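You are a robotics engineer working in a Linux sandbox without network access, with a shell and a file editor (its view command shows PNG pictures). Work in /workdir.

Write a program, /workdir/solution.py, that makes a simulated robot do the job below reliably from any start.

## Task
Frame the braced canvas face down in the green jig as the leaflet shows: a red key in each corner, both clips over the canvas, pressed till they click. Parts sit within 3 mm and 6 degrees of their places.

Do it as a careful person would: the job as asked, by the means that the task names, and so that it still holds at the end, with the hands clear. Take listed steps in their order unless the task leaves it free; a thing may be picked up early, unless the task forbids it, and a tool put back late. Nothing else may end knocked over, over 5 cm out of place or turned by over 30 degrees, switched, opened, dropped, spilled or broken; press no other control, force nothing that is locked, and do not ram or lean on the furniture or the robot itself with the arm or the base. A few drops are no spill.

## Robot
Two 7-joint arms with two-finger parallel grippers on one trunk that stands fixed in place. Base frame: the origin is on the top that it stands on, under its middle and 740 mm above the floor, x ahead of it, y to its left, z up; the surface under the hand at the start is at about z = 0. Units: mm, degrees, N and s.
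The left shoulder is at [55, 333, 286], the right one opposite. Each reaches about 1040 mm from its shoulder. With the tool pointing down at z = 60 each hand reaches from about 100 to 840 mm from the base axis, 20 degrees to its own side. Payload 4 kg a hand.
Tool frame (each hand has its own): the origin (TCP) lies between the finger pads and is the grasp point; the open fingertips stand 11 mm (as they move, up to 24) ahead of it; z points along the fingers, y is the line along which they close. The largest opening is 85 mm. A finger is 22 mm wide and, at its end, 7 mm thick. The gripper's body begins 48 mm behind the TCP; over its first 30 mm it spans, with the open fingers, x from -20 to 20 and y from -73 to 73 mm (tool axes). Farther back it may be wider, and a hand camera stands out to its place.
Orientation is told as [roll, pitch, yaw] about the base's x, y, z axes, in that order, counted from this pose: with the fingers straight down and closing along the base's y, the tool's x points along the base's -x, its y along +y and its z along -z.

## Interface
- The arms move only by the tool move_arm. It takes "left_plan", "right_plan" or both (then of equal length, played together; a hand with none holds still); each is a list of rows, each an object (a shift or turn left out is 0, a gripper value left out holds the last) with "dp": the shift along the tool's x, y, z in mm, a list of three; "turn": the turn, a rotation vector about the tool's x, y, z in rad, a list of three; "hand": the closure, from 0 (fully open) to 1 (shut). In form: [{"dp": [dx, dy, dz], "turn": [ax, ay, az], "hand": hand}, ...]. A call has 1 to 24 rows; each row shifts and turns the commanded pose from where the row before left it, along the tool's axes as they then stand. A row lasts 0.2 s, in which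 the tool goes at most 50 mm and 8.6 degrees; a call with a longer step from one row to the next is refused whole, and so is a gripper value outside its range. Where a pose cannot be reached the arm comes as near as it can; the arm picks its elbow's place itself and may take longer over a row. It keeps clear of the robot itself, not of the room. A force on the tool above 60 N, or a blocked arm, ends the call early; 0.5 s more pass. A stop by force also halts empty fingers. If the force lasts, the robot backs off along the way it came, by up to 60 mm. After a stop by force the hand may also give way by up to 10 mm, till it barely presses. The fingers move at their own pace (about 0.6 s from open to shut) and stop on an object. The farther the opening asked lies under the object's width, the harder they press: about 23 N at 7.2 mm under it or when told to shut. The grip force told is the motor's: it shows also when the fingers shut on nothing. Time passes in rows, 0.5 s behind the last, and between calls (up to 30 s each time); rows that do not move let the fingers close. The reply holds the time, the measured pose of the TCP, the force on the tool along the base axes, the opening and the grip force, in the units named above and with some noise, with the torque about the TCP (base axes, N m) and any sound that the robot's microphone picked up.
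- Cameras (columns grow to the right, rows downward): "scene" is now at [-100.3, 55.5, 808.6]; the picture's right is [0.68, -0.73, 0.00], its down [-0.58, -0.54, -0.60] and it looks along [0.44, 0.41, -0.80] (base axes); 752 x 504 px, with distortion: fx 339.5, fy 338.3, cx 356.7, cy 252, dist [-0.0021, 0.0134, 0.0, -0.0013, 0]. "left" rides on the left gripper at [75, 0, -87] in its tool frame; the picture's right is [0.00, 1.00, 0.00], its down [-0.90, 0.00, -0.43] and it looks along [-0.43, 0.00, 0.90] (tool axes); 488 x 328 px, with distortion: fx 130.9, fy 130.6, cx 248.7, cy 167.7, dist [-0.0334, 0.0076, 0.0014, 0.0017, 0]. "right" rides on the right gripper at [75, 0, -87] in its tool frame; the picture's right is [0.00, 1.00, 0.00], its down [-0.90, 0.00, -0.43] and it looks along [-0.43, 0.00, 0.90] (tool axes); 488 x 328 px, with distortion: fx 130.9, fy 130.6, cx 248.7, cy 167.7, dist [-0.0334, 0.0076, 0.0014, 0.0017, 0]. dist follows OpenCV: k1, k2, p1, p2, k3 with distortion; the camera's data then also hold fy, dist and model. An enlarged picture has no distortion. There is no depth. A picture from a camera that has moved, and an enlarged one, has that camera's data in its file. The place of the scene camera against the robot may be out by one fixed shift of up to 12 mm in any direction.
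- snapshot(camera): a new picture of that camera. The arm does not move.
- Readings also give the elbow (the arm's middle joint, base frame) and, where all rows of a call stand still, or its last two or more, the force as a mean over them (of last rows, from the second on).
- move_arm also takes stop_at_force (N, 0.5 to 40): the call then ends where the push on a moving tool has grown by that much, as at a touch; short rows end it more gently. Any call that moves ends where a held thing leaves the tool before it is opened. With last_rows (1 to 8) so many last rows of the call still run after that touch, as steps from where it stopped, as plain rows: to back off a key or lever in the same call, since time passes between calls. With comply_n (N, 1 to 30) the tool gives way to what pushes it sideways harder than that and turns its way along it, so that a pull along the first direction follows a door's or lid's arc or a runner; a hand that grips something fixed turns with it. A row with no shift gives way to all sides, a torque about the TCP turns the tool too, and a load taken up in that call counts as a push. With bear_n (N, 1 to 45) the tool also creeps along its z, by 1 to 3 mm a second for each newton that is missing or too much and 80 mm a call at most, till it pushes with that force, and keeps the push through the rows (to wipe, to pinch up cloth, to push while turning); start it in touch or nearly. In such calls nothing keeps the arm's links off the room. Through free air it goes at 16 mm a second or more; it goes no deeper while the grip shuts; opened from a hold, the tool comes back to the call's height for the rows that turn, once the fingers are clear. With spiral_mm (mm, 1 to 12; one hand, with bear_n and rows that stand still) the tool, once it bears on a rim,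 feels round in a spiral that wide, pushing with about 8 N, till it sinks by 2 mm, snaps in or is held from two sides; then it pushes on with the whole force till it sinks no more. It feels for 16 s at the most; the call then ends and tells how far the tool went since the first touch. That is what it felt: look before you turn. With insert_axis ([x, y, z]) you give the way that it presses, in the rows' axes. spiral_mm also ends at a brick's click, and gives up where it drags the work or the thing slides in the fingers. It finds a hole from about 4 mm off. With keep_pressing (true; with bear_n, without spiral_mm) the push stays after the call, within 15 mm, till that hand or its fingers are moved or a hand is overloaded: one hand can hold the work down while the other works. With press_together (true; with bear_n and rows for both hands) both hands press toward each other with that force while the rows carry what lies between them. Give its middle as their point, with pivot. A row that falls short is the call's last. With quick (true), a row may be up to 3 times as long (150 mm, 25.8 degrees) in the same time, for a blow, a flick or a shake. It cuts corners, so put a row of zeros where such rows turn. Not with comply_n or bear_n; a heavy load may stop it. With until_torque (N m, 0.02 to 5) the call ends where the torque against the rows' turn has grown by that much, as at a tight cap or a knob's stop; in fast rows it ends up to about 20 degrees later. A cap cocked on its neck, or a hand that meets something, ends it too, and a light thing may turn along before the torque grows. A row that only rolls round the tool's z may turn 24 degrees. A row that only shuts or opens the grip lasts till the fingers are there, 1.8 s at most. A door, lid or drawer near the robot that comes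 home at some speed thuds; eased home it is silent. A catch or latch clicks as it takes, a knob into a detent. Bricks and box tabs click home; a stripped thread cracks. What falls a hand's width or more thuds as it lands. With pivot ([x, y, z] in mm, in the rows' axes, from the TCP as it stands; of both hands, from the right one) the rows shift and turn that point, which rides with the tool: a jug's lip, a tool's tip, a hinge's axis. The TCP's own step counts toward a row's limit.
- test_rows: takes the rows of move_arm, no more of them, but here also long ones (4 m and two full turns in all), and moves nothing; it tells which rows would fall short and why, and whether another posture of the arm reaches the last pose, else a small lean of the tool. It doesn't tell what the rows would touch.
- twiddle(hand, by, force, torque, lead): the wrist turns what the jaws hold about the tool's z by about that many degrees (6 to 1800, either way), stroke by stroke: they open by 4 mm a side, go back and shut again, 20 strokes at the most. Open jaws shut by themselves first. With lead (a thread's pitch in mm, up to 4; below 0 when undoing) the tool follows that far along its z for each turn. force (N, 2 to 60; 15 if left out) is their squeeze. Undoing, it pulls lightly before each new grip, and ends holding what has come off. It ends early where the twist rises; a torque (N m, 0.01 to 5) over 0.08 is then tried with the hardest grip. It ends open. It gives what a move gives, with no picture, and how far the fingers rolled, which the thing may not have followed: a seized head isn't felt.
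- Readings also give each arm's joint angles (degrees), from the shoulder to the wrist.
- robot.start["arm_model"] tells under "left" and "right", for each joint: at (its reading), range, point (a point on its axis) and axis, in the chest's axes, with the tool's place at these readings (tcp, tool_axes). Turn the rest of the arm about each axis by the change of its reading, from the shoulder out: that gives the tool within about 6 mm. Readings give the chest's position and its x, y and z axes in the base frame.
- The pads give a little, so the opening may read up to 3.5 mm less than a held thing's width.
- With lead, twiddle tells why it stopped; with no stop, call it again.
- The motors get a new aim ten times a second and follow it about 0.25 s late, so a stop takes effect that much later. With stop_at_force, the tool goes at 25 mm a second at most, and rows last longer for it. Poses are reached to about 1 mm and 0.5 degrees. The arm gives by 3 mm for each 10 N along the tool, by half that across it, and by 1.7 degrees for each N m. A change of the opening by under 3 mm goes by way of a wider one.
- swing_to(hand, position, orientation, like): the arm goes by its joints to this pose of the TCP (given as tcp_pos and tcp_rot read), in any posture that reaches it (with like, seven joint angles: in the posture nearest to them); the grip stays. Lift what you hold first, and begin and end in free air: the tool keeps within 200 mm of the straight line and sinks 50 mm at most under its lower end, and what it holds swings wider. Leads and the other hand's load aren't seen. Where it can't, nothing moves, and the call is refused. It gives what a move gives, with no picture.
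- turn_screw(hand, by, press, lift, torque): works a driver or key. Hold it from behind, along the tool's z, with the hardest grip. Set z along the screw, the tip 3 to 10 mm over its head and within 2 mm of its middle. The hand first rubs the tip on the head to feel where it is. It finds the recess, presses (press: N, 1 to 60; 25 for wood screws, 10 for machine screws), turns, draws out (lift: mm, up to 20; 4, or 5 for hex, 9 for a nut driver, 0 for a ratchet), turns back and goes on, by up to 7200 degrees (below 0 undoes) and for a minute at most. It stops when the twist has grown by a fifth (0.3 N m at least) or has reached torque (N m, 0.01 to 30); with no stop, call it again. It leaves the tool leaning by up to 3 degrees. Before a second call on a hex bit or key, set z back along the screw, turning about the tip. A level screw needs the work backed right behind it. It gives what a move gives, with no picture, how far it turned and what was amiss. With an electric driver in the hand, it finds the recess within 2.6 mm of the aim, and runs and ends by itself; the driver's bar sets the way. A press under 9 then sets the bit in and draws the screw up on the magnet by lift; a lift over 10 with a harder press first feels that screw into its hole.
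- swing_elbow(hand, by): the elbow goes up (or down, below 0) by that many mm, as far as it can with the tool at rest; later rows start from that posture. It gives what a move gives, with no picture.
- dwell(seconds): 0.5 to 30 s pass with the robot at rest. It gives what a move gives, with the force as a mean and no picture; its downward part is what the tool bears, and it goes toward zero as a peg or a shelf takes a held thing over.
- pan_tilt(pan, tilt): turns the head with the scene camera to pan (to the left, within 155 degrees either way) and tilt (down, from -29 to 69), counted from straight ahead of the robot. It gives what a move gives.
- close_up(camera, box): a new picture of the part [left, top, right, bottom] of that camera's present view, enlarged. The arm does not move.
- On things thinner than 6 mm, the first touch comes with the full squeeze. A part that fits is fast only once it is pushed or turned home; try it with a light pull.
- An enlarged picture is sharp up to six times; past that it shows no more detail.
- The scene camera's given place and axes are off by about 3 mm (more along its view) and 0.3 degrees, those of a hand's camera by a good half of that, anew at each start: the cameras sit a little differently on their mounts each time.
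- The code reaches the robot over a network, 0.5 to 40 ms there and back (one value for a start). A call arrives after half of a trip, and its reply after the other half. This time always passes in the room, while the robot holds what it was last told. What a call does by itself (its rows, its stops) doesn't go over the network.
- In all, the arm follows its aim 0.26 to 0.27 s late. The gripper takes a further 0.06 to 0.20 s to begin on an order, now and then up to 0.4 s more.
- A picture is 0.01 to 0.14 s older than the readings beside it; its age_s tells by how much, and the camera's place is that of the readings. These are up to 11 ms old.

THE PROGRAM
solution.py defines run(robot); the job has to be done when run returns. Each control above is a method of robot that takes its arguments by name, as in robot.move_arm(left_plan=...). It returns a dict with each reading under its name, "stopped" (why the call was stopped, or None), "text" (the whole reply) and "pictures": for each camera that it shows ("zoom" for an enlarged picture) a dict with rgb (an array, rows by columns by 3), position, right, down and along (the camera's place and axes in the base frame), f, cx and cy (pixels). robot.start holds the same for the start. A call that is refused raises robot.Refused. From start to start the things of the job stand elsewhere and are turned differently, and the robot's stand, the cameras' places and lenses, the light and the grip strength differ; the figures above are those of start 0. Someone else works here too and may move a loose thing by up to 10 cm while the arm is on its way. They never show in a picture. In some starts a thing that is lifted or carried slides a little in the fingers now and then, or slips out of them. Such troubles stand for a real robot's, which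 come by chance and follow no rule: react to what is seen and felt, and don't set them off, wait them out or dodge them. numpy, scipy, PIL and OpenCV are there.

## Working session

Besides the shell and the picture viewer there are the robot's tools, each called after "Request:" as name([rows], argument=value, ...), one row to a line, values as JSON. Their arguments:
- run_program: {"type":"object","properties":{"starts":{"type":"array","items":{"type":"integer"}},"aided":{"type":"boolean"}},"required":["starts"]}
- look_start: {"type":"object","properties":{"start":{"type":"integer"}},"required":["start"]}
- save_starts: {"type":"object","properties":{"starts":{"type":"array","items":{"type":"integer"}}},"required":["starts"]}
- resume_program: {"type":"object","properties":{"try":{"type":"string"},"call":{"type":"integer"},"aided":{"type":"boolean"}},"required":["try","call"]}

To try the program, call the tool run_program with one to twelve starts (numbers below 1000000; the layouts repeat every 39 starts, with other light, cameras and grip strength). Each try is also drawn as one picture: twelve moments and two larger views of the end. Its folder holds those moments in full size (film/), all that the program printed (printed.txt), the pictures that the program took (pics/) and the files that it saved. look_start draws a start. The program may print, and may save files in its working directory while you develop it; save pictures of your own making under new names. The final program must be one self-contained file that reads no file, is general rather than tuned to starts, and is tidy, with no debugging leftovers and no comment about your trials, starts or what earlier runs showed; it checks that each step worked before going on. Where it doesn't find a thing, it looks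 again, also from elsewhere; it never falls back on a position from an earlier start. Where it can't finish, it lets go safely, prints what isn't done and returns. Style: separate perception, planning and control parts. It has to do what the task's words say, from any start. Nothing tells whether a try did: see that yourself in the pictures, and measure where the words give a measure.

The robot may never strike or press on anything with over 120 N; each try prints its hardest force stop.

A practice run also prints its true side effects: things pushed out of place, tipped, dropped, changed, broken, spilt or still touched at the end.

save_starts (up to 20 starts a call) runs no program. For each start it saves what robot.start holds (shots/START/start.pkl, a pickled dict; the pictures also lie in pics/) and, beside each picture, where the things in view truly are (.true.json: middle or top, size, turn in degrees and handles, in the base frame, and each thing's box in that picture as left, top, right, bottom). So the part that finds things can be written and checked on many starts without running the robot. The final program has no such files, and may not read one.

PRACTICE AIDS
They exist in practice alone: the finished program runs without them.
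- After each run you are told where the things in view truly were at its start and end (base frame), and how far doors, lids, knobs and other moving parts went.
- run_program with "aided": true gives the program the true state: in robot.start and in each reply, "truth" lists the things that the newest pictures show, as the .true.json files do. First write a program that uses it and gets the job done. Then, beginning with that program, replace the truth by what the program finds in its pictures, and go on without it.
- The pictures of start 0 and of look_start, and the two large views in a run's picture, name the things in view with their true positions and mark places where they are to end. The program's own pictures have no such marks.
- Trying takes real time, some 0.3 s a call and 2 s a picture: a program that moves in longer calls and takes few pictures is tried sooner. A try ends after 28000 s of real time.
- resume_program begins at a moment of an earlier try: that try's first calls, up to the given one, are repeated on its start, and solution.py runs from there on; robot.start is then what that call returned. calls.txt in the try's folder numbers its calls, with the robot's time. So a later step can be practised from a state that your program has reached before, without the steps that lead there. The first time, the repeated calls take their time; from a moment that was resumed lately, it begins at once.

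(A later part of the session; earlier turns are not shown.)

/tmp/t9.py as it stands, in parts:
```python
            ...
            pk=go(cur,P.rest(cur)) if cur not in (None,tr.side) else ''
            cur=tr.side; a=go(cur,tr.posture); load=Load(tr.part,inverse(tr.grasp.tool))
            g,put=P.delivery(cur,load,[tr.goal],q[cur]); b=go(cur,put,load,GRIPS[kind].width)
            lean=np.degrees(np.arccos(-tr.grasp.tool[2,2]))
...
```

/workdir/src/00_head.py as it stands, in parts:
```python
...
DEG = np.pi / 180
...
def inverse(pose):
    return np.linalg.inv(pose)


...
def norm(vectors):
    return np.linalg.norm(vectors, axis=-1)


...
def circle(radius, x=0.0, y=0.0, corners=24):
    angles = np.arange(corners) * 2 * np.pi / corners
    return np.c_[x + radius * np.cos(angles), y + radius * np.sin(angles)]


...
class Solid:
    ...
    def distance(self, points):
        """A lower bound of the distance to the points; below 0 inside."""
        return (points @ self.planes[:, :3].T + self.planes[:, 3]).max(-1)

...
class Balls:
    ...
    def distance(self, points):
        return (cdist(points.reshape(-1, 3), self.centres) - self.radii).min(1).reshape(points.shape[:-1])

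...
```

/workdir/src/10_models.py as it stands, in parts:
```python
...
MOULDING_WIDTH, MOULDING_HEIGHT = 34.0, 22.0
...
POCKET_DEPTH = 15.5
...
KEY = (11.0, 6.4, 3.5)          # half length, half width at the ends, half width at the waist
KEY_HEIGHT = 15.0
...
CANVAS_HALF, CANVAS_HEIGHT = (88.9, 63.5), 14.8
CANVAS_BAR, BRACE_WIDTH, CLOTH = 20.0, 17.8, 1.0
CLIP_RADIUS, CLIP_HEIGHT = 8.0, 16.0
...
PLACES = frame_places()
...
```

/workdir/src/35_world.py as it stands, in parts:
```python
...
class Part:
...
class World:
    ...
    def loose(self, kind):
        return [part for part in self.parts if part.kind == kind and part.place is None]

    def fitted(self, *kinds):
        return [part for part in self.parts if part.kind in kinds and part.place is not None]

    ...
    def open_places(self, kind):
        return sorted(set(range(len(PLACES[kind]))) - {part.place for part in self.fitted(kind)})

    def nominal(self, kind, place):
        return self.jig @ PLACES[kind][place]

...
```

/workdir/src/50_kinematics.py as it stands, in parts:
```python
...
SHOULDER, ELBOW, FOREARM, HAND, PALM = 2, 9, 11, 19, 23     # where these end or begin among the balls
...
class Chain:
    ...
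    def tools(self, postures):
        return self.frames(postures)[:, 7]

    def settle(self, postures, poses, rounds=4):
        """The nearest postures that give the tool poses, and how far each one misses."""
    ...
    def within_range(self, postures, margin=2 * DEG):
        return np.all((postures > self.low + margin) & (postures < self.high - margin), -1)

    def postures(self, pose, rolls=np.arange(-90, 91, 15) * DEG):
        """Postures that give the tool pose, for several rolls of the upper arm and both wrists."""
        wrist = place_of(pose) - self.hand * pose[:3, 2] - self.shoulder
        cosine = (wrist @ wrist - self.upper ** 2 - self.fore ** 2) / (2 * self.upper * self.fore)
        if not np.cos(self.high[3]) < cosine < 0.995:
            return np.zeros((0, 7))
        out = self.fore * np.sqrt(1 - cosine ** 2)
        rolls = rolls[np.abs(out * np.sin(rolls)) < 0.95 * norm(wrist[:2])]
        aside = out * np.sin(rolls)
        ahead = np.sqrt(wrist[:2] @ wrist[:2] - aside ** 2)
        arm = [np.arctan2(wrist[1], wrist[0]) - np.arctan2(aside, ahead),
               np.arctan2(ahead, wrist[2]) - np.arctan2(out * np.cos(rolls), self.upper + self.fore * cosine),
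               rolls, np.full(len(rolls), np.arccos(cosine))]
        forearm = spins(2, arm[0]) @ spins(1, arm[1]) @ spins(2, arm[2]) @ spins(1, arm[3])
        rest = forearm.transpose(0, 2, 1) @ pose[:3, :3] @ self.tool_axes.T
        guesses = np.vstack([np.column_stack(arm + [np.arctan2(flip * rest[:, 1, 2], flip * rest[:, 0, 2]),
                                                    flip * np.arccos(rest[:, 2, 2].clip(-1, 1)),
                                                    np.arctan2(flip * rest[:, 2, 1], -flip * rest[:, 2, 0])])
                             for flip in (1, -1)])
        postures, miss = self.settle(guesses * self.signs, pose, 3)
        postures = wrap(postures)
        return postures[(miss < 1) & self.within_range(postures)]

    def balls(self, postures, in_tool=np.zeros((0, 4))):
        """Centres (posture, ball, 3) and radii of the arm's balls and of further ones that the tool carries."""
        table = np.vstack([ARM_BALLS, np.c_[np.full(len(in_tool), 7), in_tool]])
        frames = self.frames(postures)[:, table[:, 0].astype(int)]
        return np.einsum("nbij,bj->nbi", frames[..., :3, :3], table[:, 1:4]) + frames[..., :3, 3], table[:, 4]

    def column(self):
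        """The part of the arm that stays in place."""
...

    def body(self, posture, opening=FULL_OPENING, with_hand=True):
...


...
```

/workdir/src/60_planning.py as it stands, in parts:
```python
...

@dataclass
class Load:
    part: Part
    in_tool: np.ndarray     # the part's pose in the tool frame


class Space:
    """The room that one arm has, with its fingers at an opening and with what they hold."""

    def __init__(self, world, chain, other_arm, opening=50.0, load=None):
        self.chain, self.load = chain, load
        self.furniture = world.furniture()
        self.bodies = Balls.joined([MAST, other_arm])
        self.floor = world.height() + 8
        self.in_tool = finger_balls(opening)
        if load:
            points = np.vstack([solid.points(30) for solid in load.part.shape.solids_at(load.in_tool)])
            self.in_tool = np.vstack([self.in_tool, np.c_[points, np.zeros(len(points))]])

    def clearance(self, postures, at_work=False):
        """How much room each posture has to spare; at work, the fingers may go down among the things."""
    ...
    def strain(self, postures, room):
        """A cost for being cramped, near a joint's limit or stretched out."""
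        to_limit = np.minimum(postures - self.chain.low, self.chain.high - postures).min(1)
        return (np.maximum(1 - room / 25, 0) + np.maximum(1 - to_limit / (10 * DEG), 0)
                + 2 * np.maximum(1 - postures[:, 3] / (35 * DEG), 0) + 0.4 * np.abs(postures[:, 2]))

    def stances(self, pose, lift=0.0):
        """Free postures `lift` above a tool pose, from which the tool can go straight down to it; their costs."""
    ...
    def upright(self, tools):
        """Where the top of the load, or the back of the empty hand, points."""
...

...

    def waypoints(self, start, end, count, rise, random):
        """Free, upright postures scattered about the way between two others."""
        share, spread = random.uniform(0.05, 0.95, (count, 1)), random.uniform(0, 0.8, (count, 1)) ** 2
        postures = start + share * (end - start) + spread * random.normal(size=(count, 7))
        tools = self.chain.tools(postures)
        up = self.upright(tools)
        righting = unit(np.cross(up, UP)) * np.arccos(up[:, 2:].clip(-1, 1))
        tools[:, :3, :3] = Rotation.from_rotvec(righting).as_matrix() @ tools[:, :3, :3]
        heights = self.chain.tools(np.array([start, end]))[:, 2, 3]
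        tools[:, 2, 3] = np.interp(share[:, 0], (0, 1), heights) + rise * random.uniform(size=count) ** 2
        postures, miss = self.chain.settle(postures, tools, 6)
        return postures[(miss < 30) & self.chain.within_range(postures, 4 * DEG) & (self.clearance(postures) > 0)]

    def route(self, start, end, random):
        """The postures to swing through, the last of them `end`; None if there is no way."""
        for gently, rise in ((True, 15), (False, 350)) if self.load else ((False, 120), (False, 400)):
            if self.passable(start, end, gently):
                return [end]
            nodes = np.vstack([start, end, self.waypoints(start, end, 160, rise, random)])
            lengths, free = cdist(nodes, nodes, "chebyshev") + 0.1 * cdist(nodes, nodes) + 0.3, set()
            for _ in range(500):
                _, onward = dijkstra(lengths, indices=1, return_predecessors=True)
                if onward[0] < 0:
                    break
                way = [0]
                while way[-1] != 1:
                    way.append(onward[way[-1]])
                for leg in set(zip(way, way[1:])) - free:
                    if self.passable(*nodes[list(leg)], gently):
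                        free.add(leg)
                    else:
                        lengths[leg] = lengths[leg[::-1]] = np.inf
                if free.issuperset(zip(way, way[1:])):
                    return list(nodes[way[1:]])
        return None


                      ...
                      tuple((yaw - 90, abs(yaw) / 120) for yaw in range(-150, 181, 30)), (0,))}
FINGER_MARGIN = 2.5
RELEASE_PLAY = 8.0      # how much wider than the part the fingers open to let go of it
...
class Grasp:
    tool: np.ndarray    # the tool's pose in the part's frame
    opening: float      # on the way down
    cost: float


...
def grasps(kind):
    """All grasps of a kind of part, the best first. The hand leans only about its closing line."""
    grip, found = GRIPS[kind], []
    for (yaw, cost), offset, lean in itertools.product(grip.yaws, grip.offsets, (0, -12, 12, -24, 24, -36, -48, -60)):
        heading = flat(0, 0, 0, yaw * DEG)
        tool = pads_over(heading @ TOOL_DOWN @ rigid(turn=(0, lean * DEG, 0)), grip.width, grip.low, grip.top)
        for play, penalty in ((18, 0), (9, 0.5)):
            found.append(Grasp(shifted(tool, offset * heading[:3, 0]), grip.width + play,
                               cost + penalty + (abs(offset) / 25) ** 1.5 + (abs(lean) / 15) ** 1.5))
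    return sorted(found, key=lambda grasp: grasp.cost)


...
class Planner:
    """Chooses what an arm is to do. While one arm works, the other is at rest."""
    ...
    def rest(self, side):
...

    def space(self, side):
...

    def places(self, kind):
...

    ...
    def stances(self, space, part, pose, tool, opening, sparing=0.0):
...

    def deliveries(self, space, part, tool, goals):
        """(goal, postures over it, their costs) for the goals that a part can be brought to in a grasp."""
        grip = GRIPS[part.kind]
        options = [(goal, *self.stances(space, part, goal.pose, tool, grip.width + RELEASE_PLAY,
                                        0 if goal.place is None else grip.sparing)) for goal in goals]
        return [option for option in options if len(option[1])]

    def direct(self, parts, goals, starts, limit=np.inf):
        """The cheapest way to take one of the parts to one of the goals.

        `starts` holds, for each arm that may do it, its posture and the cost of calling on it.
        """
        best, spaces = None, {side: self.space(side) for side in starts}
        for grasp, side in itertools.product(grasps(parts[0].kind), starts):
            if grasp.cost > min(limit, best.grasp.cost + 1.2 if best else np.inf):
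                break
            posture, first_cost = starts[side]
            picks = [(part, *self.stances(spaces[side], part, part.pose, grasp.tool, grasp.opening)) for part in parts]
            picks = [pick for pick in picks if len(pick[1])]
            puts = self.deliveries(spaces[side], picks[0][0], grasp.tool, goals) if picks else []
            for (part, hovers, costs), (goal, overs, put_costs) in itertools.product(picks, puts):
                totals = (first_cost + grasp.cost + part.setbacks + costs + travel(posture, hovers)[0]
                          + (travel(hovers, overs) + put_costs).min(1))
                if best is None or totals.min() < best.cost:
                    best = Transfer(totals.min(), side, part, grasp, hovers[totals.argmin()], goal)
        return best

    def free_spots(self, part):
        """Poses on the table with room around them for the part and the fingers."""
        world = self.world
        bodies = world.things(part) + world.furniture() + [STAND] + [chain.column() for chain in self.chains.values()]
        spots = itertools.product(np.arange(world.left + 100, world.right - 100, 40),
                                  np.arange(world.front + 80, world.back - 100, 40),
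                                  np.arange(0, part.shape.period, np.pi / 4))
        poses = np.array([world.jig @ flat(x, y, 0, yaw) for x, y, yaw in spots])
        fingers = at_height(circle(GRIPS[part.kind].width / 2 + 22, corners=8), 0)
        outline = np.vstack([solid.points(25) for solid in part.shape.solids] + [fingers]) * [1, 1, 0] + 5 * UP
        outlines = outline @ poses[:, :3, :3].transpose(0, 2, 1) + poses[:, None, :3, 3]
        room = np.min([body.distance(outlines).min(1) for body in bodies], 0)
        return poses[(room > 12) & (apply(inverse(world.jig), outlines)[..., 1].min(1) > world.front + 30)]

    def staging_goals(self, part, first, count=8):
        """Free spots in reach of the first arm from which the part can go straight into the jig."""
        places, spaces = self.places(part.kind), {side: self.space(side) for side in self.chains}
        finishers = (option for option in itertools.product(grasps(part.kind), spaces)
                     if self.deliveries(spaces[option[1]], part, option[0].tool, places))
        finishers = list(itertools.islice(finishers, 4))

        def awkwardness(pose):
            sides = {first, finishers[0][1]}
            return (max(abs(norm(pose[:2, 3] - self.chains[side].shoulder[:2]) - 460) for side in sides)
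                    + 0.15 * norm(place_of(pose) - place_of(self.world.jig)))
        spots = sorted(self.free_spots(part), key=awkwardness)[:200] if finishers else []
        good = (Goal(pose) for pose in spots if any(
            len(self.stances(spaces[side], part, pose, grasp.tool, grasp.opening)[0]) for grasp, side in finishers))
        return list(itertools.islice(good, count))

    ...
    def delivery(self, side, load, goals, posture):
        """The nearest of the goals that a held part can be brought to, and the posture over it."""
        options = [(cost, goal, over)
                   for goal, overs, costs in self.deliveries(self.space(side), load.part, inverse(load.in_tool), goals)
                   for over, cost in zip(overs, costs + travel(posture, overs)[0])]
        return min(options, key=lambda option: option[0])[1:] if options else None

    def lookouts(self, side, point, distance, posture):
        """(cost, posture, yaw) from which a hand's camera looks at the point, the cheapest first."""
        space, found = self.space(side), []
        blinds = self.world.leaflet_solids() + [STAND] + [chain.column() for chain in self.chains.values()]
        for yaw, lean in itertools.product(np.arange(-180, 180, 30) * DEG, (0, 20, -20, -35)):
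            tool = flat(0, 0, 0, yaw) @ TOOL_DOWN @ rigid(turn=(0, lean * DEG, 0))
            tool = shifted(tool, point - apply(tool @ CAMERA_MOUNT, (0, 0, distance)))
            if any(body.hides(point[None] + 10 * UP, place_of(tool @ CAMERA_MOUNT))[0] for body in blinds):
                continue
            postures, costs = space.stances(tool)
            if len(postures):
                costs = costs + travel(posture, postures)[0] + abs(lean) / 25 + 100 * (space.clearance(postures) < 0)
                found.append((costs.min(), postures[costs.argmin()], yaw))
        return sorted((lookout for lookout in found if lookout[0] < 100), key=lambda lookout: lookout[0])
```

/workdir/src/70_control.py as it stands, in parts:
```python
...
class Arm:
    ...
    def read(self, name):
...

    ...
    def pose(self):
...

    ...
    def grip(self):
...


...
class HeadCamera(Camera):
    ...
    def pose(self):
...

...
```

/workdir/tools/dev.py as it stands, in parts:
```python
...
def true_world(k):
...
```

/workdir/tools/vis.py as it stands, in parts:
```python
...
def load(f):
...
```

```bash
cd /workdir; cat > /tmp/t10.py <<'EOF'
exec(open('/workdir/tools/dev.py').read())
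w,C,q=true_world(0); P=Planner(w,C)
for p in w.parts:
    if 'moulding' in p.kind:
        i=w.open_places(p.kind)[0]; p.pose=w.nominal(p.kind,i); p.place=i
key=w.loose('key')[2]; print(key.pose[:3,3])
for side in C:
    sp=P.space(side)
    for g in grasps('key')[:28:2]:
        print(side,round(g.cost,1),[(o[0].place,len(o[1])) for o in P.deliveries(sp,key,g.tool,P.places('key'))],[len(sp.stances(go.pose@g.tool,56)[0]) for go in P.places('key')])
print(len(P.free_spots(key)))
sp=P.space('right'); g=grasps('key')[0]; T=w.nominal('key',3)@g.tool; print(T[:3,3])
qs=C['right'].postures(T); print(np.degrees(qs).round()); print(sp.clearance(qs,True))
EOF
timeout 300 python3 -u /tmp/t10.py
```

```text
[522. 615.   0.]
left 0.0 [(0, 23), (0, 23), (1, 23), (1, 23)] [24, 23, 23, 23, 0, 0, 0, 0]
left 0.5 [(0, 23), (0, 23), (1, 23), (1, 23)] [24, 23, 23, 23, 0, 0, 0, 0]
left 0.7 [(0, 23), (0, 24), (1, 23), (1, 24), (2, 4), (2, 14)] [23, 24, 23, 24, 4, 14, 0, 0]
left 0.7 [(0, 24), (0, 23), (1, 24), (1, 23), (2, 14), (2, 4)] [24, 23, 24, 23, 14, 4, 0, 0]
left 1.2 [(0, 23), (0, 24), (1, 23), (1, 24), (2, 4), (2, 14)] [23, 24, 23, 24, 4, 14, 0, 0]
left 1.2 [(0, 24), (0, 23), (1, 24), (1, 23), (2, 14), (2, 4)] [24, 23, 24, 23, 14, 4, 0, 0]
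left 2.0 [(0, 22), (1, 23), (2, 20), (2, 21), (3, 14)] [22, 0, 23, 0, 21, 21, 14, 0]
left 2.0 [(0, 22), (1, 23), (2, 21), (2, 20), (3, 14)] [0, 22, 0, 23, 21, 21, 0, 14]
left 2.5 [(0, 22), (1, 23), (2, 20), (2, 21), (3, 14)] [22, 0, 23, 0, 21, 21, 14, 0]
left 2.5 [(0, 22), (1, 23), (2, 21), (2, 20), (3, 14)] [0, 22, 0, 23, 21, 21, 0, 14]
left 3.7 [(0, 20), (1, 21), (2, 22), (2, 22), (3, 21)] [20, 0, 21, 0, 22, 22, 21, 0]
left 4.2 [(0, 20), (1, 21), (2, 22), (2, 22), (3, 21)] [20, 0, 21, 0, 22, 22, 21, 0]
left 5.7 [] [0, 0, 0, 0, 0, 0, 0, 0]
left 6.2 [] [0, 0, 0, 0, 0, 0, 0, 0]
right 0.0 [(0, 25), (0, 25), (3, 19), (3, 19)] [25, 25, 0, 0, 0, 0, 19, 19]
right 0.5 [(0, 25), (0, 25), (3, 19), (3, 19)] [25, 25, 0, 0, 0, 0, 19, 19]
right 0.7 [(0, 25), (3, 25)] [25, 0, 0, 0, 0, 0, 25, 0]
right 0.7 [(0, 25), (3, 25)] [0, 25, 0, 0, 0, 0, 0, 25]
right 1.2 [(0, 25), (3, 25)] [25, 0, 0, 0, 0, 0, 25, 0]
right 1.2 [(0, 25), (3, 25)] [0, 25, 0, 0, 0, 0, 0, 25]
right 2.0 [(0, 21)] [21, 0, 0, 0, 0, 0, 0, 0]
right 2.0 [(0, 21)] [0, 21, 0, 0, 0, 0, 0, 0]
right 2.5 [(0, 21)] [21, 0, 0, 0, 0, 0, 0, 0]
right 2.5 [(0, 21)] [0, 21, 0, 0, 0, 0, 0, 0]
right 3.7 [(0, 19), (3, 14)] [19, 0, 0, 25, 0, 0, 0, 14]
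right 4.2 [(0, 19), (3, 14)] [19, 0, 0, 25, 0, 0, 0, 14]
right 5.7 [] [0, 0, 0, 0, 0, 0, 0, 0]
right 6.2 [] [0, 0, 0, 0, 0, 0, 0, 0]
796
[219.96 295.92  47.22]
[[ 101.   82.   91.   58.  -84.   95.    2.]
 [ 100.   75.   76.   58.  -70.   86.    0.]
 [  97.   70.   60.   58.  -56.   78.   -3.]
 [  93.   65.   45.   58.  -43.   72.   -9.]
 [  88.   62.   30.   57.  -29.   67.  -15.]
 [  82.   60.   15.   57.  -14.   65.  -23.]
 [  76.   60.   -0.   56.    0.   64.  -31.]
 [  70.   61.  -15.   56.   15.   65.  -38.]
 [  64.   64.  -30.   56.   29.   67.  -46.]
 [  60.   67.  -45.   55.   43.   71.  -52.]
 [  56.   72.  -60.   55.   57.   77.  -57.]
 [  54.   78.  -74.   55.   71.   85.  -61.]
 [  53.   84.  -89.   55.   85.   93.  -63.]
 [  93.   65.   45.   57.  137.  -72.  171.]
 [  88.   62.   30.   57.  151.  -67.  165.]
 [  82.   60.   15.   57.  166.  -65.  157.]
 [  70.   61.  -15.   56. -165.  -65.  142.]
 [  64.   64.  -30.   56. -151.  -67.  134.]
 [  60.   67.  -45.   55. -137.  -71.  128.]
 [  56.   72.  -60.   55. -123.  -77.  123.]
 [  54.   78.  -74.   55. -109.  -85.  119.]
 [  53.   84.  -89.   55.  -95.  -93.  117.]]
[-38.19 -27.84  -7.84  19.34  21.14  20.88  20.02  19.63  19.68  20.07  20.63  21.15  21.18  18.75  20.86  20.56  19.27  19.32  19.72  20.28  20.81  20.82]
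```

```bash
cd /workdir; python3 - <<'EOF'
s=open('src/60_planning.py').read()
a=s.index('@dataclass\nclass Grip:'); b=s.index('FINGER_MARGIN')
s=s[:a]+'''@dataclass
class Grip:
    """How a kind of part is taken."""
    low: float          # height of the fingertips over the part's underside
    top: float          # up to where the pads touch it
    ways: list          # (turn of the hand against the part in degrees, width between the pads, cost)
    offsets: tuple      # along the pads
    sparing: float = 0  # how far over its place the fingers stay, where it sinks in deeper than they can


MOULDING_GRIP = Grip(10.0, MOULDING_HEIGHT, [(yaw, MOULDING_WIDTH, 0) for yaw in (0, 180)], (0, -22, 22, -44, 44))
GRIPS = {"long moulding": MOULDING_GRIP, "short moulding": MOULDING_GRIP,
         "key": Grip(4.8, KEY_HEIGHT, [(yaw, 2 * KEY[0], 0) for yaw in (-90, 90)]
                     + [(yaw, 2 * KEY[1], 2.5) for yaw in (0, 180)], (0,), POCKET_DEPTH),
         "canvas": Grip(5.0, CANVAS_HEIGHT, [(yaw, BRACE_WIDTH, 0) for yaw in (-90, 90)], (0, -15, 15)),
         "clip": Grip(5.5, CLIP_HEIGHT, [(yaw - 90, 2 * CLIP_RADIUS, abs(yaw) / 120)
                                         for yaw in range(-150, 181, 30)], (0,))}
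LEANS = (0, 12, -12, 24, -24, 36, -36, 48, 60)      # above 0 the camera is on the upper side
'''+s[b:]
s=s.replace('''    opening: float      # on the way down
''','''    width: float        # of the part between the pads
    opening: float      # on the way down
''')
s=s.replace("for (yaw, cost), offset, lean in itertools.product(grip.yaws, grip.offsets, (0, -12, 12, -24, 24, -36, -48, -60)):","for (yaw, width, cost), offset, lean in itertools.product(grip.ways, grip.offsets, LEANS):")
s=s.replace("0)), grip.width, grip.low","0)), width, grip.low").replace("heading[:3, 0]), grip.width + play,","heading[:3, 0]), width, width + play,")
s=s.replace('''    def deliveries(self, space, part, tool, goals):''','''    def deliveries(self, space, part, grasp, goals):''')
s=s.replace('''        grip = GRIPS[part.kind]
        options = [(goal, *self.stances(space, part, goal.pose, tool, grip.width + RELEASE_PLAY,
                                        0 if goal.place is None else grip.sparing)) for goal in goals]''','''        options = [(goal, *self.stances(space, part, goal.pose, grasp.tool, grasp.width + RELEASE_PLAY,
                                        0 if goal.place is None else GRIPS[part.kind].sparing)) for goal in goals]''')
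s=s.replace("picks[0][0], grasp.tool, goals)","picks[0][0], grasp, goals)").replace("part, option[0].tool, places)","part, option[0], places)")
s=s.replace("load.part, inverse(load.in_tool), goals)","load.part, load.grasp, goals)")
s=s.replace("circle(GRIPS[part.kind].width / 2 + 22, corners=8)","circle(grasps(part.kind)[0].opening / 2 + 12, corners=8)")
s=s.replace('''    part: Part
    in_tool: np.ndarray     # the part's pose in the tool frame
''','''    """A part in the fingers."""
    part: Part
    grasp: "Grasp"
    in_tool: np.ndarray     # the part's pose in the tool frame, as last measured
''')
s=s.replace("(0, 20, -20, -35)","(0, 20, -20, 35)")
open('src/60_planning.py','w').write(s)
s=open('/tmp/t9.py').read()
s=s.replace("Load(tr.part,inverse","Load(tr.part,tr.grasp,inverse").replace("GRIPS[kind].width","tr.grasp.width")
s=s.replace("        T=0 if","        if r is None: pickle.dump((k,side,q[side],end,q[o],opening,[(p.kind,p.pose,p.place) for p in w.parts],load and (w.parts.index(load.part),load.in_tool)),open('/tmp/none_%d_%d.pkl'%(k,len(w.fitted(*PLACES))),'wb'))\n        T=0 if")
open('/tmp/t9.py','w').write(s)
EOF
timeout 300 python3 -u /tmp/t9.py 0 1; ls /tmp/none*
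```

```text
layout 0 jig [301. 403.] -90 11
  park [('1/5s', -40), ('1/7s', 40)]
   long moulding [500. 827.] left -> 1 [383. 403.] lean 0 gc 0.0 cost 2.3  1/3s 2/6s t 0.9
   long moulding [236. 594.] left -> 0 [220. 403.] lean 24 gc 2.0 cost 3.4  1/3s 1/1s t 1.9
   short moulding [312. 136.] left -> 0 [301. 510.] lean 0 gc 0.0 cost 1.8  1/3s NONE[3.1] t 1.5
   short moulding [171. 209.] right -> 1 [301. 296.] lean 12 gc 0.7 cost 3.3 NONE[2.3] 1/3s 4/13s[2.1] t 0.9
   key [481. 654.] left -> 1 [383. 510.] lean 0 gc 0.0 cost 2.1 NONE 1/2s 1/2s t 1.3
   key [454. 591.] left -> 0 [383. 296.] lean 0 gc 0.0 cost 1.2  1/6s 1/1s t 0.9
   key [323. 882.] left -> 2 [220. 510.] lean 12 gc 0.7 cost 3.0  1/5s 2/5s t 0.7
   key [522. 615.] left -> None [367. 103.] lean 12 gc 3.2 cost 4.8  1/4s 2/4s t 4.6
   key [367. 103.] right -> 3 [220. 296.] lean 0 gc 0.0 cost 2.2 2/6s 1/4s 1/3s t 0.6
   canvas [307. -17.] left -> 0 [301. 403.] lean 0 gc 0.0 cost 2.7 1/7s 2/3s 1/2s t 2.0
   clip [136. 682.] left -> 1 [380. 403.] lean 0 gc 0.0 cost 1.3  1/4s 1/5s t 1.4
   clip [345. 773.] left -> 0 [223. 403.] lean 12 gc 0.7 cost 3.1  1/2s 2/6s t 1.3
  total 29 s
layout 1 jig [289. -91.] -90 11
  park [('1/7s', -10), ('1/7s', 40)]
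   long moulding [333. 111.] right -> 1 [370. -90.] lean 0 gc 0.0 cost 1.9  1/3s 1/3s t 2.0
   long moulding [316. 229.] right -> 0 [207. -91.] lean 0 gc 0.0 cost 1.3  1/3s 1/4s t 0.9
   short moulding [125. -71.] right -> 0 [288.  16.] lean 0 gc 0.0 cost 1.4  1/1s 1/5s t 1.7
   short moulding [ 317. -304.] right -> 1 [ 290. -198.] lean 12 gc 0.7 cost 1.3  1/2s 1/1s t 1.7
   key [162. 102.] right -> 1 [370.  17.] lean 0 gc 0.0 cost 0.6  1/3s 1/1s t 3.2
   key [429. 323.] left -> 3 [ 208. -198.] lean 0 gc 0.0 cost 2.0 1/3s 1/4s 1/4s t 1.8
   key [268. 366.] left -> 2 [207.  16.] lean 12 gc 0.7 cost 2.2  1/3s 1/2s t 1.2
   key [158.  63.] left -> 0 [ 371. -197.] lean 0 gc 2.5 cost 3.3  1/1s 1/4s t 1.5
   canvas [ 202. -521.] right -> 0 [289. -91.] lean 12 gc 0.7 cost 3.1 2/5s 2/4s 1/3s t 1.2
   clip [225. 360.] right -> 1 [367. -90.] lean 12 gc 1.2 cost 2.5  1/5s 1/4s t 6.4
   clip [314. 401.] left -> 0 [210. -91.] lean 0 gc 0.0 cost 3.0 1/7s 1/4s 1/4s t 0.6
  total 24 s
/tmp/none_0_2.pkl
/tmp/none_0_3.pkl
/tmp/none_0_4.pkl
```

```bash
cd /workdir; cat > /tmp/t11.py <<'EOF'
exec(open('/workdir/tools/dev.py').read())
for f in sys.argv[1:]:
    k,side,a,b,qo,op,parts,load=pickle.load(open(f,'rb'))
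    w,C,q=true_world(k); w.parts=[Part(kk,P,True,pl) for kk,P,pl in parts]
    o='left' if side=='right' else 'right'
    sp=Space(w,C[side],C[o].body(qo),op,load and Load(w.parts[load[0]],None,load[1]))
    print(f,side,np.degrees(a).round(),np.degrees(b).round())
    path=np.linspace(a,b,12); T=C[side].tools(path)
    c,r=C[side].balls(path,sp.in_tool)
    for i in range(12):
        items={'furn%d'%j:body.distance(c[i])-r for j,body in enumerate(sp.furniture)}
        items['bodies']=sp.bodies.distance(c[i])-r; d=C[side].column().distance(c[i])-r; d[:FOREARM]=999; items['col']=d
        items['floor']=c[i][:,2]-r-sp.floor+10
        d=np.full(len(r),999.); d[HAND:]=(norm(c[i][HAND:,None]-c[i][None,:ELBOW])-r[:ELBOW]).min(1)-r[HAND:]; items['self']=d
        n=min(items,key=lambda n:items[n][2:].min())
        print('  ',T[i,:3,3].round(),round(np.degrees(np.arccos(min(1,sp.upright(T)[i,2])))),round(sp.clearance(path)[i]),n,items[n][2:].argmin()+2)
    print('  waypoints',len(sp.waypoints(a,b,160,120,np.random.default_rng(0))))
EOF
timeout 300 python3 -u /tmp/t11.py /tmp/none_0_*.pkl
```

```text
/tmp/none_0_2.pkl left [  4.  27. -44. 125.  31.  38. 112.] [-13.  20.  30. 130. 162. -34.  57.]
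   [312. 136. 108.] 0 26 floor 31
   [382. 165. 104.] 9 7 floor 31
   [440. 197. 108.] 17 -2 floor 31
   [484. 231. 114.] 23 -6 furn0 30
   [512. 266. 121.] 27 -25 furn0 30
   [526. 301. 125.] 29 -34 furn0 30
   [524. 336. 125.] 29 -34 furn0 30
   [507. 372. 121.] 26 -25 furn0 30
   [476. 408. 115.] 22 -6 furn0 30
   [431. 444. 109.] 16 1 floor 31
   [372. 479. 105.] 9 9 floor 31
   [301. 510. 108.] 0 26 floor 31
  waypoints 71
/tmp/none_0_3.pkl left [-13.  20.  30. 130. 162. -34.  57.] [-40.  -8.   0.  62.   0. 100.   0.]
   [301. 510. 108.] 0 37 floor 29
   [417. 585. 161.] 22 89 floor 27
   [491. 667. 254.] 42 92 furn0 27
   [515. 743. 363.] 59 130 furn0 26
   [491. 802. 464.] 70 157 furn1 29
   [438. 838. 539.] 76 129 furn1 29
   [375. 847. 580.] 74 114 furn1 27
   [324. 830. 592.] 67 126 furn1 27
   [297. 788. 587.] 56 164 furn1 27
   [293. 724. 582.] 44 190 bodies 9
   [305. 640. 588.] 33 172 bodies 9
   [315. 542. 609.] 26 154 bodies 9
  waypoints 38
/tmp/none_0_4.pkl right [  69.   58.  -15.   52. -154.  -70.  -85.] [ 40.  -8.   0.  62.   0. 100.   0.]
   [299. 296. 110.] 12 39 floor 27
   [406. 361. 216.] 34 91 bodies 15
   [476. 405. 358.] 56 104 furn3 2
   [497. 423. 508.] 75 99 bodies 25
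   [473. 419. 636.] 89 61 bodies 25
   [421. 399. 720.] 96 65 bodies 28
   [363. 365. 754.] 93 83 bodies 29
   [321. 315. 744.] 84 114 bodies 27
   [304. 245. 707.] 70 125 furn3 2
   [309. 149. 662.] 54 126 furn3 2
   [319.  26. 627.] 39 126 furn3 2
   [ 313. -116.  609.] 26 125 furn3 2
  waypoints 6
```

```bash
cd /workdir; python3 - <<'EOF'
def sub(f,a,b):
    s=open(f).read(); assert a in s,(f,a); open(f,'w').write(s.replace(a,b))
sub('src/50_kinematics.py','''        guesses = np.vstack([np.column_stack(arm + [np.arctan2(flip * rest[:, 1, 2], flip * rest[:, 0, 2]),
                                                    flip * np.arccos(rest[:, 2, 2].clip(-1, 1)),
                                                    np.arctan2(flip * rest[:, 2, 1], -flip * rest[:, 2, 0])])
                             for flip in (1, -1)])
''','''        guesses = np.column_stack(arm + [np.arctan2(rest[:, 1, 2], rest[:, 0, 2]), np.arccos(rest[:, 2, 2].clip(-1, 1)),
                                         np.arctan2(rest[:, 2, 1], -rest[:, 2, 0])])
''')
sub('src/50_kinematics.py','for several rolls of the upper arm and both wrists.','for several rolls of the upper arm.')
sub('src/50_kinematics.py','np.arange(-90, 91, 15)','np.arange(-75, 76, 15)')
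sub('src/60_planning.py','''    def waypoints(self, start, end, count, rise, random):
        """Free, upright postures scattered about the way between two others."""''','''    def waypoints(self, start, end, count, gently, random):
        """Free postures scattered about the way between two others, many of them upright."""''')
sub('src/60_planning.py','''        postures = start + share * (end - start) + spread * random.normal(size=(count, 7))
        tools = self.chain.tools(postures)
''','''        scattered = start + share * (end - start) + spread * random.normal(size=(count, 7))
        tools = self.chain.tools(scattered)
''')
sub('src/60_planning.py','''heights) + rise * random.uniform(size=count) ** 2
        postures, miss = self.chain.settle(postures, tools, 6)
        return postures[(miss < 30) & self.chain.within_range(postures, 4 * DEG) & (self.clearance(postures) > 0)]
''','''heights) + (20 if gently else 350) * random.uniform(size=count) ** 3
        postures, miss = self.chain.settle(scattered, tools, 6)
        postures = np.vstack([postures[miss < 30], scattered[:0 if gently else count // 2]])
        return postures[self.chain.within_range(postures, 4 * DEG) & (self.clearance(postures) > 0)]
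''')
sub('src/60_planning.py','''        for gently, rise in ((True, 15), (False, 350)) if self.load else ((False, 120), (False, 400)):''','''        for gently, count in ((bool(self.load), 120), (bool(self.load), 300), (False, 300)):''')
sub('src/60_planning.py','self.waypoints(start, end, 160, rise, random)','self.waypoints(start, end, count, gently, random)')
sub('src/60_planning.py','''2 * np.maximum(1 - postures[:, 3] / (35 * DEG), 0) + 0.4 * np.abs(postures[:, 2]))''','''2 * np.maximum(1 - postures[:, 3] / (35 * DEG), 0) + 0.4 * np.abs(postures[:, [2, 4]]).max(1))''')
EOF
rm /tmp/none*; export OPENBLAS_NUM_THREADS=1; (timeout 550 python3 -u /tmp/t9.py 0 2 4 6 8 10 12 14 16 18 > /tmp/a.txt 2>&1 &  timeout 550 python3 -u /tmp/t9.py 1 3 5 7 9 11 13 15 17 19 > /tmp/b.txt 2>&1; wait); cat /tmp/a.txt /tmp/b.txt | grep -v -E "lean 1?2 gc 0.7 cost [0-9.]+ +([0-9]/[0-9]+s ?)+t [0-2]"
```

```text
layout 0 jig [301. 403.] -90 11
  park [('1/5s', -40), ('1/7s', 40)]
   long moulding [236. 594.] left -> 0 [220. 403.] lean 24 gc 2.0 cost 3.8  1/4s 1/1s t 1.3
   key [522. 615.] left -> None [367. 103.] lean 12 gc 3.2 cost 4.9  1/4s 2/3s t 4.2
  total 17 s
layout 2 jig [293. 297.] -90 11
  park [('1/4s', -40), ('1/7s', 40)]
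   long moulding [311. 497.] left -> 0 [212. 297.] lean 36 gc 3.7 cost 5.5  1/2s 1/3s t 1.4
   short moulding [156. 143.] right -> 1 [293. 190.] lean 0 gc 0.8 cost 3.1 1/3s 1/3s 1/6s t 0.9
   key [320. 793.] left -> 3 [212. 190.] lean 24 gc 2.0 cost 5.1  2/3s 2/7s t 0.9
   key [132. 517.] left -> 2 [212. 404.] lean 36 gc 3.7 cost 5.9  1/6s 1/4s t 0.4
   canvas [ 259. -100.] left -> 0 [293. 297.] lean 12 gc 0.7 cost 1.8  1/2s 1/2s t 3.4
   clip [480. 586.] left -> 0 [215. 297.] lean 24 gc 3.5 cost 6.0  1/3s 1/3s t 2.5
  total 17 s
layout 4 jig [352. 221.] -135 11
  park [('1/7s', -40), ('1/6s', 40)]
   clip [182. 327.] right -> 0 [296. 276.] lean 12 gc 1.0 cost 4.0 1/8s 1/4s 1/4s t 1.1
  total 14 s
layout 6 jig [248. 353.] -90 11
  park [('1/4s', -40), ('1/7s', 40)]
   long moulding [275. 674.] left -> None [392. 653.] lean 0 gc 0.0 cost 0.3  1/1s 1/1s t 16.5
   long moulding [392. 653.] left -> None [392. 653.] lean 0 gc 0.0 cost 0.0  1/0s 1/0s t 15.6
   long moulding [392. 653.] left -> None [392. 653.] lean 0 gc 0.0 cost 0.0  1/0s 1/0s t 16.0
   long moulding [392. 653.] left -> None [392. 653.] lean 0 gc 0.0 cost 0.0  1/0s 1/0s t 15.4
   long moulding [392. 653.] left -> None [392. 653.] lean 0 gc 0.0 cost 0.0  1/0s 1/0s t 15.7
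   long moulding [392. 653.] left -> None [392. 653.] lean 0 gc 0.0 cost 0.0  1/0s 1/0s t 15.3
   long moulding [392. 653.] left -> None [392. 653.] lean 0 gc 0.0 cost 0.0  1/0s 1/0s t 14.0
   key [ 48. 792.] left -> 2 [166. 459.] lean 36 gc 3.7 cost 6.8  2/11s 1/1s t 1.8
   key [ 62. 703.] left -> None [394.  53.] lean 0 gc 0.0 cost 1.4  2/4s 2/6s t 4.5
   clip [  3. 639.] left -> None [394.  13.] lean 0 gc 0.0 cost 1.6  1/3s 2/5s[1.5] t 13.4
  total 142 s
layout 8 jig [297. -95.] -90 11
  park [('1/7s', -10), ('1/7s', 40)]
   key [129. 281.] right -> 2 [216.  12.] lean 24 gc 2.0 cost 5.2 2/3s 1/6s 1/2s t 1.3
   key NO PLAN [array([319.,  55.])] [3] 6.5
  total 21 s
layout 10 jig [288.  -7.] -90 11
  park [('1/7s', -25), ('1/7s', 40)]
   long moulding NO PLAN [array([339., 531.])] [1] 13.1
   key [289. 159.] right -> 3 [ 207. -114.] lean 36 gc 3.7 cost 6.8  1/10s 1/3s t 1.4
   clip [284. 354.] left -> 0 [210.  -7.] lean 12 gc 1.0 cost 2.5  1/3s 1/2s t 4.8
  total 30 s
layout 12 jig [293. 292.] -90 11
  park [('1/4s', -40), ('1/7s', 40)]
   long moulding [224. 488.] left -> 0 [212. 292.] lean 36 gc 3.7 cost 5.4  1/3s 1/3s t 1.4
   short moulding [288.  89.] left -> 0 [294. 399.] lean 12 gc 0.7 cost 2.0  1/6s 1/3s t 3.5
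   key [115. 759.] left -> 3 [211. 185.] lean 24 gc 2.0 cost 4.5  2/6s 2/3s t 1.5
   key [ 55. 648.] left -> 2 [212. 399.] lean 36 gc 3.7 cost 5.7  1/4s 1/5s t 0.9
   clip [350. 807.] left -> 0 [215. 292.] lean 24 gc 2.0 cost 5.0  1/4s 2/8s t 1.5
  total 18 s
layout 14 jig [296. 394.] -90 11
  park [('1/5s', -40), ('1/7s', 40)]
   long moulding [324. 681.] left -> 0 [215. 394.] lean 24 gc 2.0 cost 4.5  1/4s 1/2s t 1.3
   key [ 95. 605.] left -> 2 [214. 501.] lean 24 gc 2.0 cost 3.8  1/3s 1/2s t 1.4
   key [452. 441.] left -> 3 [215. 287.] lean 24 gc 2.5 cost 4.8  1/4s 1/2s t 0.7
   clip [ 33. 473.] left -> 0 [218. 394.] lean 36 gc 4.5 cost 6.5  1/4s 1/3s t 0.6
  total 12 s
layout 16 jig [290. 393.] -90 11
  park [('1/4s', -40), ('1/7s', 40)]
   long moulding [314. 598.] left -> 0 [208. 392.] lean 24 gc 2.8 cost 5.0  1/4s 1/2s t 2.0
   short moulding [313. 216.] left -> 1 [290. 286.] lean 0 gc 1.3 cost 2.4  1/3s 1/1s t 1.7
   key [160. 614.] left -> 2 [208. 499.] lean 12 gc 3.2 cost 4.0  1/4s 1/1s t 1.9
   key [ 65. 455.] left -> 3 [208. 286.] lean 36 gc 3.7 cost 6.2  1/8s 1/5s t 0.2
   clip [511. 700.] left -> 0 [211. 392.] lean 24 gc 2.5 cost 5.2  2/6s 2/5s t 1.7
  total 16 s
layout 18 jig [342. 213.] -135 11
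  park [('1/7s', -40), ('1/7s', 40)]
   short moulding [189. 114.] right -> 1 [266. 138.] lean 0 gc 1.3 cost 4.1 1/3s 1/2s 1/7s t 1.2
   clip [238. 398.] right -> 0 [287. 269.] lean 12 gc 1.5 cost 4.4 1/8s 1/4s 1/7s t 0.8
  total 13 s
layout 1 jig [289. -91.] -90 11
  park [('1/7s', -10), ('1/7s', 40)]
   key [162. 102.] right -> 1 [370.  17.] lean 0 gc 0.0 cost 0.6  1/3s 1/1s t 3.2
   key [158.  63.] left -> 0 [ 371. -197.] lean 0 gc 2.5 cost 3.4  1/1s 1/4s t 1.3
   clip [225. 360.] right -> 1 [367. -90.] lean 0 gc 0.5 cost 2.6  1/5s 1/5s t 3.0
   clip [314. 401.] left -> 0 [210. -91.] lean 12 gc 1.0 cost 3.1 1/8s 1/3s 1/3s t 1.7
  total 19 s
layout 3 jig [291.   2.] -90 10
  park [('1/7s', -25), ('1/7s', 40)]
   short moulding [ 380. -173.] left -> 1 [ 291. -105.] lean 12 gc 3.1 cost 5.3  1/4s 1/7s t 2.9
   key [297. 408.] left -> 1 [373. 109.] lean 12 gc 0.7 cost 1.7  1/2s 1/2s t 3.0
   clip [130. 351.] right -> 1 [370.   2.] lean 24 gc 2.5 cost 6.2 2/4s 1/4s 1/5s t 1.1
  total 18 s
layout 5 jig [305. 299.] -90 11
  park [('1/4s', -40), ('1/7s', 40)]
   long moulding [365. 484.] left -> 0 [224. 299.] lean 24 gc 4.4 cost 6.6  1/3s 1/2s t 1.7
   key [310. 808.] left -> 2 [224. 406.] lean 24 gc 2.0 cost 4.3  2/6s 1/3s t 1.8
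   key [ 94. 604.] left -> 3 [223. 192.] lean 24 gc 2.0 cost 4.9  1/8s 1/3s t 0.8
   canvas [ 325. -121.] left -> 0 [305. 299.] lean 12 gc 0.7 cost 1.8  1/4s 1/3s t 3.1
   clip [ 70. 430.] left -> None [369.  -2.] lean 36 gc 5.0 cost 7.4  1/3s 2/6s t 12.7
  total 29 s
layout 7 jig [ 296. -105.] -90 11
  park [('1/7s', 5), ('1/7s', 40)]
   clip [  6. 169.] right -> 0 [ 218. -105.] lean 0 gc 0.5 cost 1.6  1/3s 1/2s t 4.7
  total 18 s
layout 9 jig [290. -98.] -90 11
  park [('1/7s', -10), ('1/7s', 40)]
   long moulding [194.  78.] left -> 1 [371. -99.] lean 0 gc 2.3 cost 3.8  1/5s 1/3s t 2.5
  total 18 s
layout 11 jig [ 287. -105.] -90 11
  park [('1/7s', 5), ('1/7s', 40)]
   short moulding NO PLAN [array([ 267., -274.])] [1] 17.1
   key [214. 377.] right -> 0 [ 368. -213.] lean 12 gc 3.2 cost 4.9  1/4s 1/7s t 0.5
   clip [169. 351.] right -> 1 [ 365. -106.] lean 12 gc 1.7 cost 3.1  1/4s 1/4s t 2.0
   clip [248. 430.] left -> 0 [ 208. -105.] lean 24 gc 2.5 cost 5.7 1/4s 1/4s 1/3s t 1.0
  total 32 s
layout 13 jig [294.  -3.] -90 11
  park [('1/7s', -25), ('1/7s', 40)]
   key [153.  95.] right -> 3 [ 213. -110.] lean 0 gc 2.5 cost 3.3  1/2s 1/1s t 1.4
   clip [101. 257.] right -> 1 [372.  -2.] lean 24 gc 3.0 cost 6.1 2/4s 1/5s 1/2s t 2.2
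  total 17 s
layout 15 jig [302. 304.] -90 11
  park [('1/4s', -40), ('1/7s', 40)]
   long moulding [195. 515.] left -> 0 [220. 304.] lean 36 gc 3.7 cost 5.5  1/3s 1/4s t 1.1
   short moulding [ 99. 107.] right -> None [328.   4.] lean 0 gc 0.0 cost 2.1 1/4s 1/4s 1/1s t 10.8
   key [ 67. 700.] left -> 3 [221. 197.] lean 24 gc 2.0 cost 4.5  1/6s 1/4s t 1.4
   key [307. 818.] left -> 2 [220. 411.] lean 24 gc 2.0 cost 4.5  2/3s 1/3s t 0.5
   clip [287. 723.] left -> 0 [223. 304.] lean 24 gc 3.0 cost 4.5  1/2s 1/4s t 1.9
  total 24 s
layout 17 jig [304. -57.] -90 11
  park [('1/7s', -10), ('1/7s', 40)]
   key [574. 194.] left -> 1 [385.  50.] lean 0 gc 0.0 cost 0.5  2/2s 2/1s t 3.1
   key [79. 35.] left -> 3 [ 223. -164.] lean 12 gc 3.2 cost 6.2 1/3s 2/4s 1/3s t 1.1
   clip [264. 374.] right -> 1 [383. -57.] lean 12 gc 1.2 cost 2.3  1/4s 1/3s t 2.0
   clip [173. 441.] right -> 0 [226. -57.] lean 12 gc 1.7 cost 5.0  1/5s 1/6s t 0.5
  total 19 s
layout 19 jig [295. -97.] -90 11
  park [('1/7s', -10), ('1/7s', 40)]
   key [193. 400.] right -> None [400. 123.] lean 24 gc 4.5 cost 8.3  1/9s 1/5s t 7.9
   key NO PLAN [array([280.,  60.])] [3] 7.6
   clip [127. -19.] left -> 1 [374. -97.] lean 0 gc 1.2 cost 1.6  1/1s 1/2s t 3.0
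  total 31 s
```

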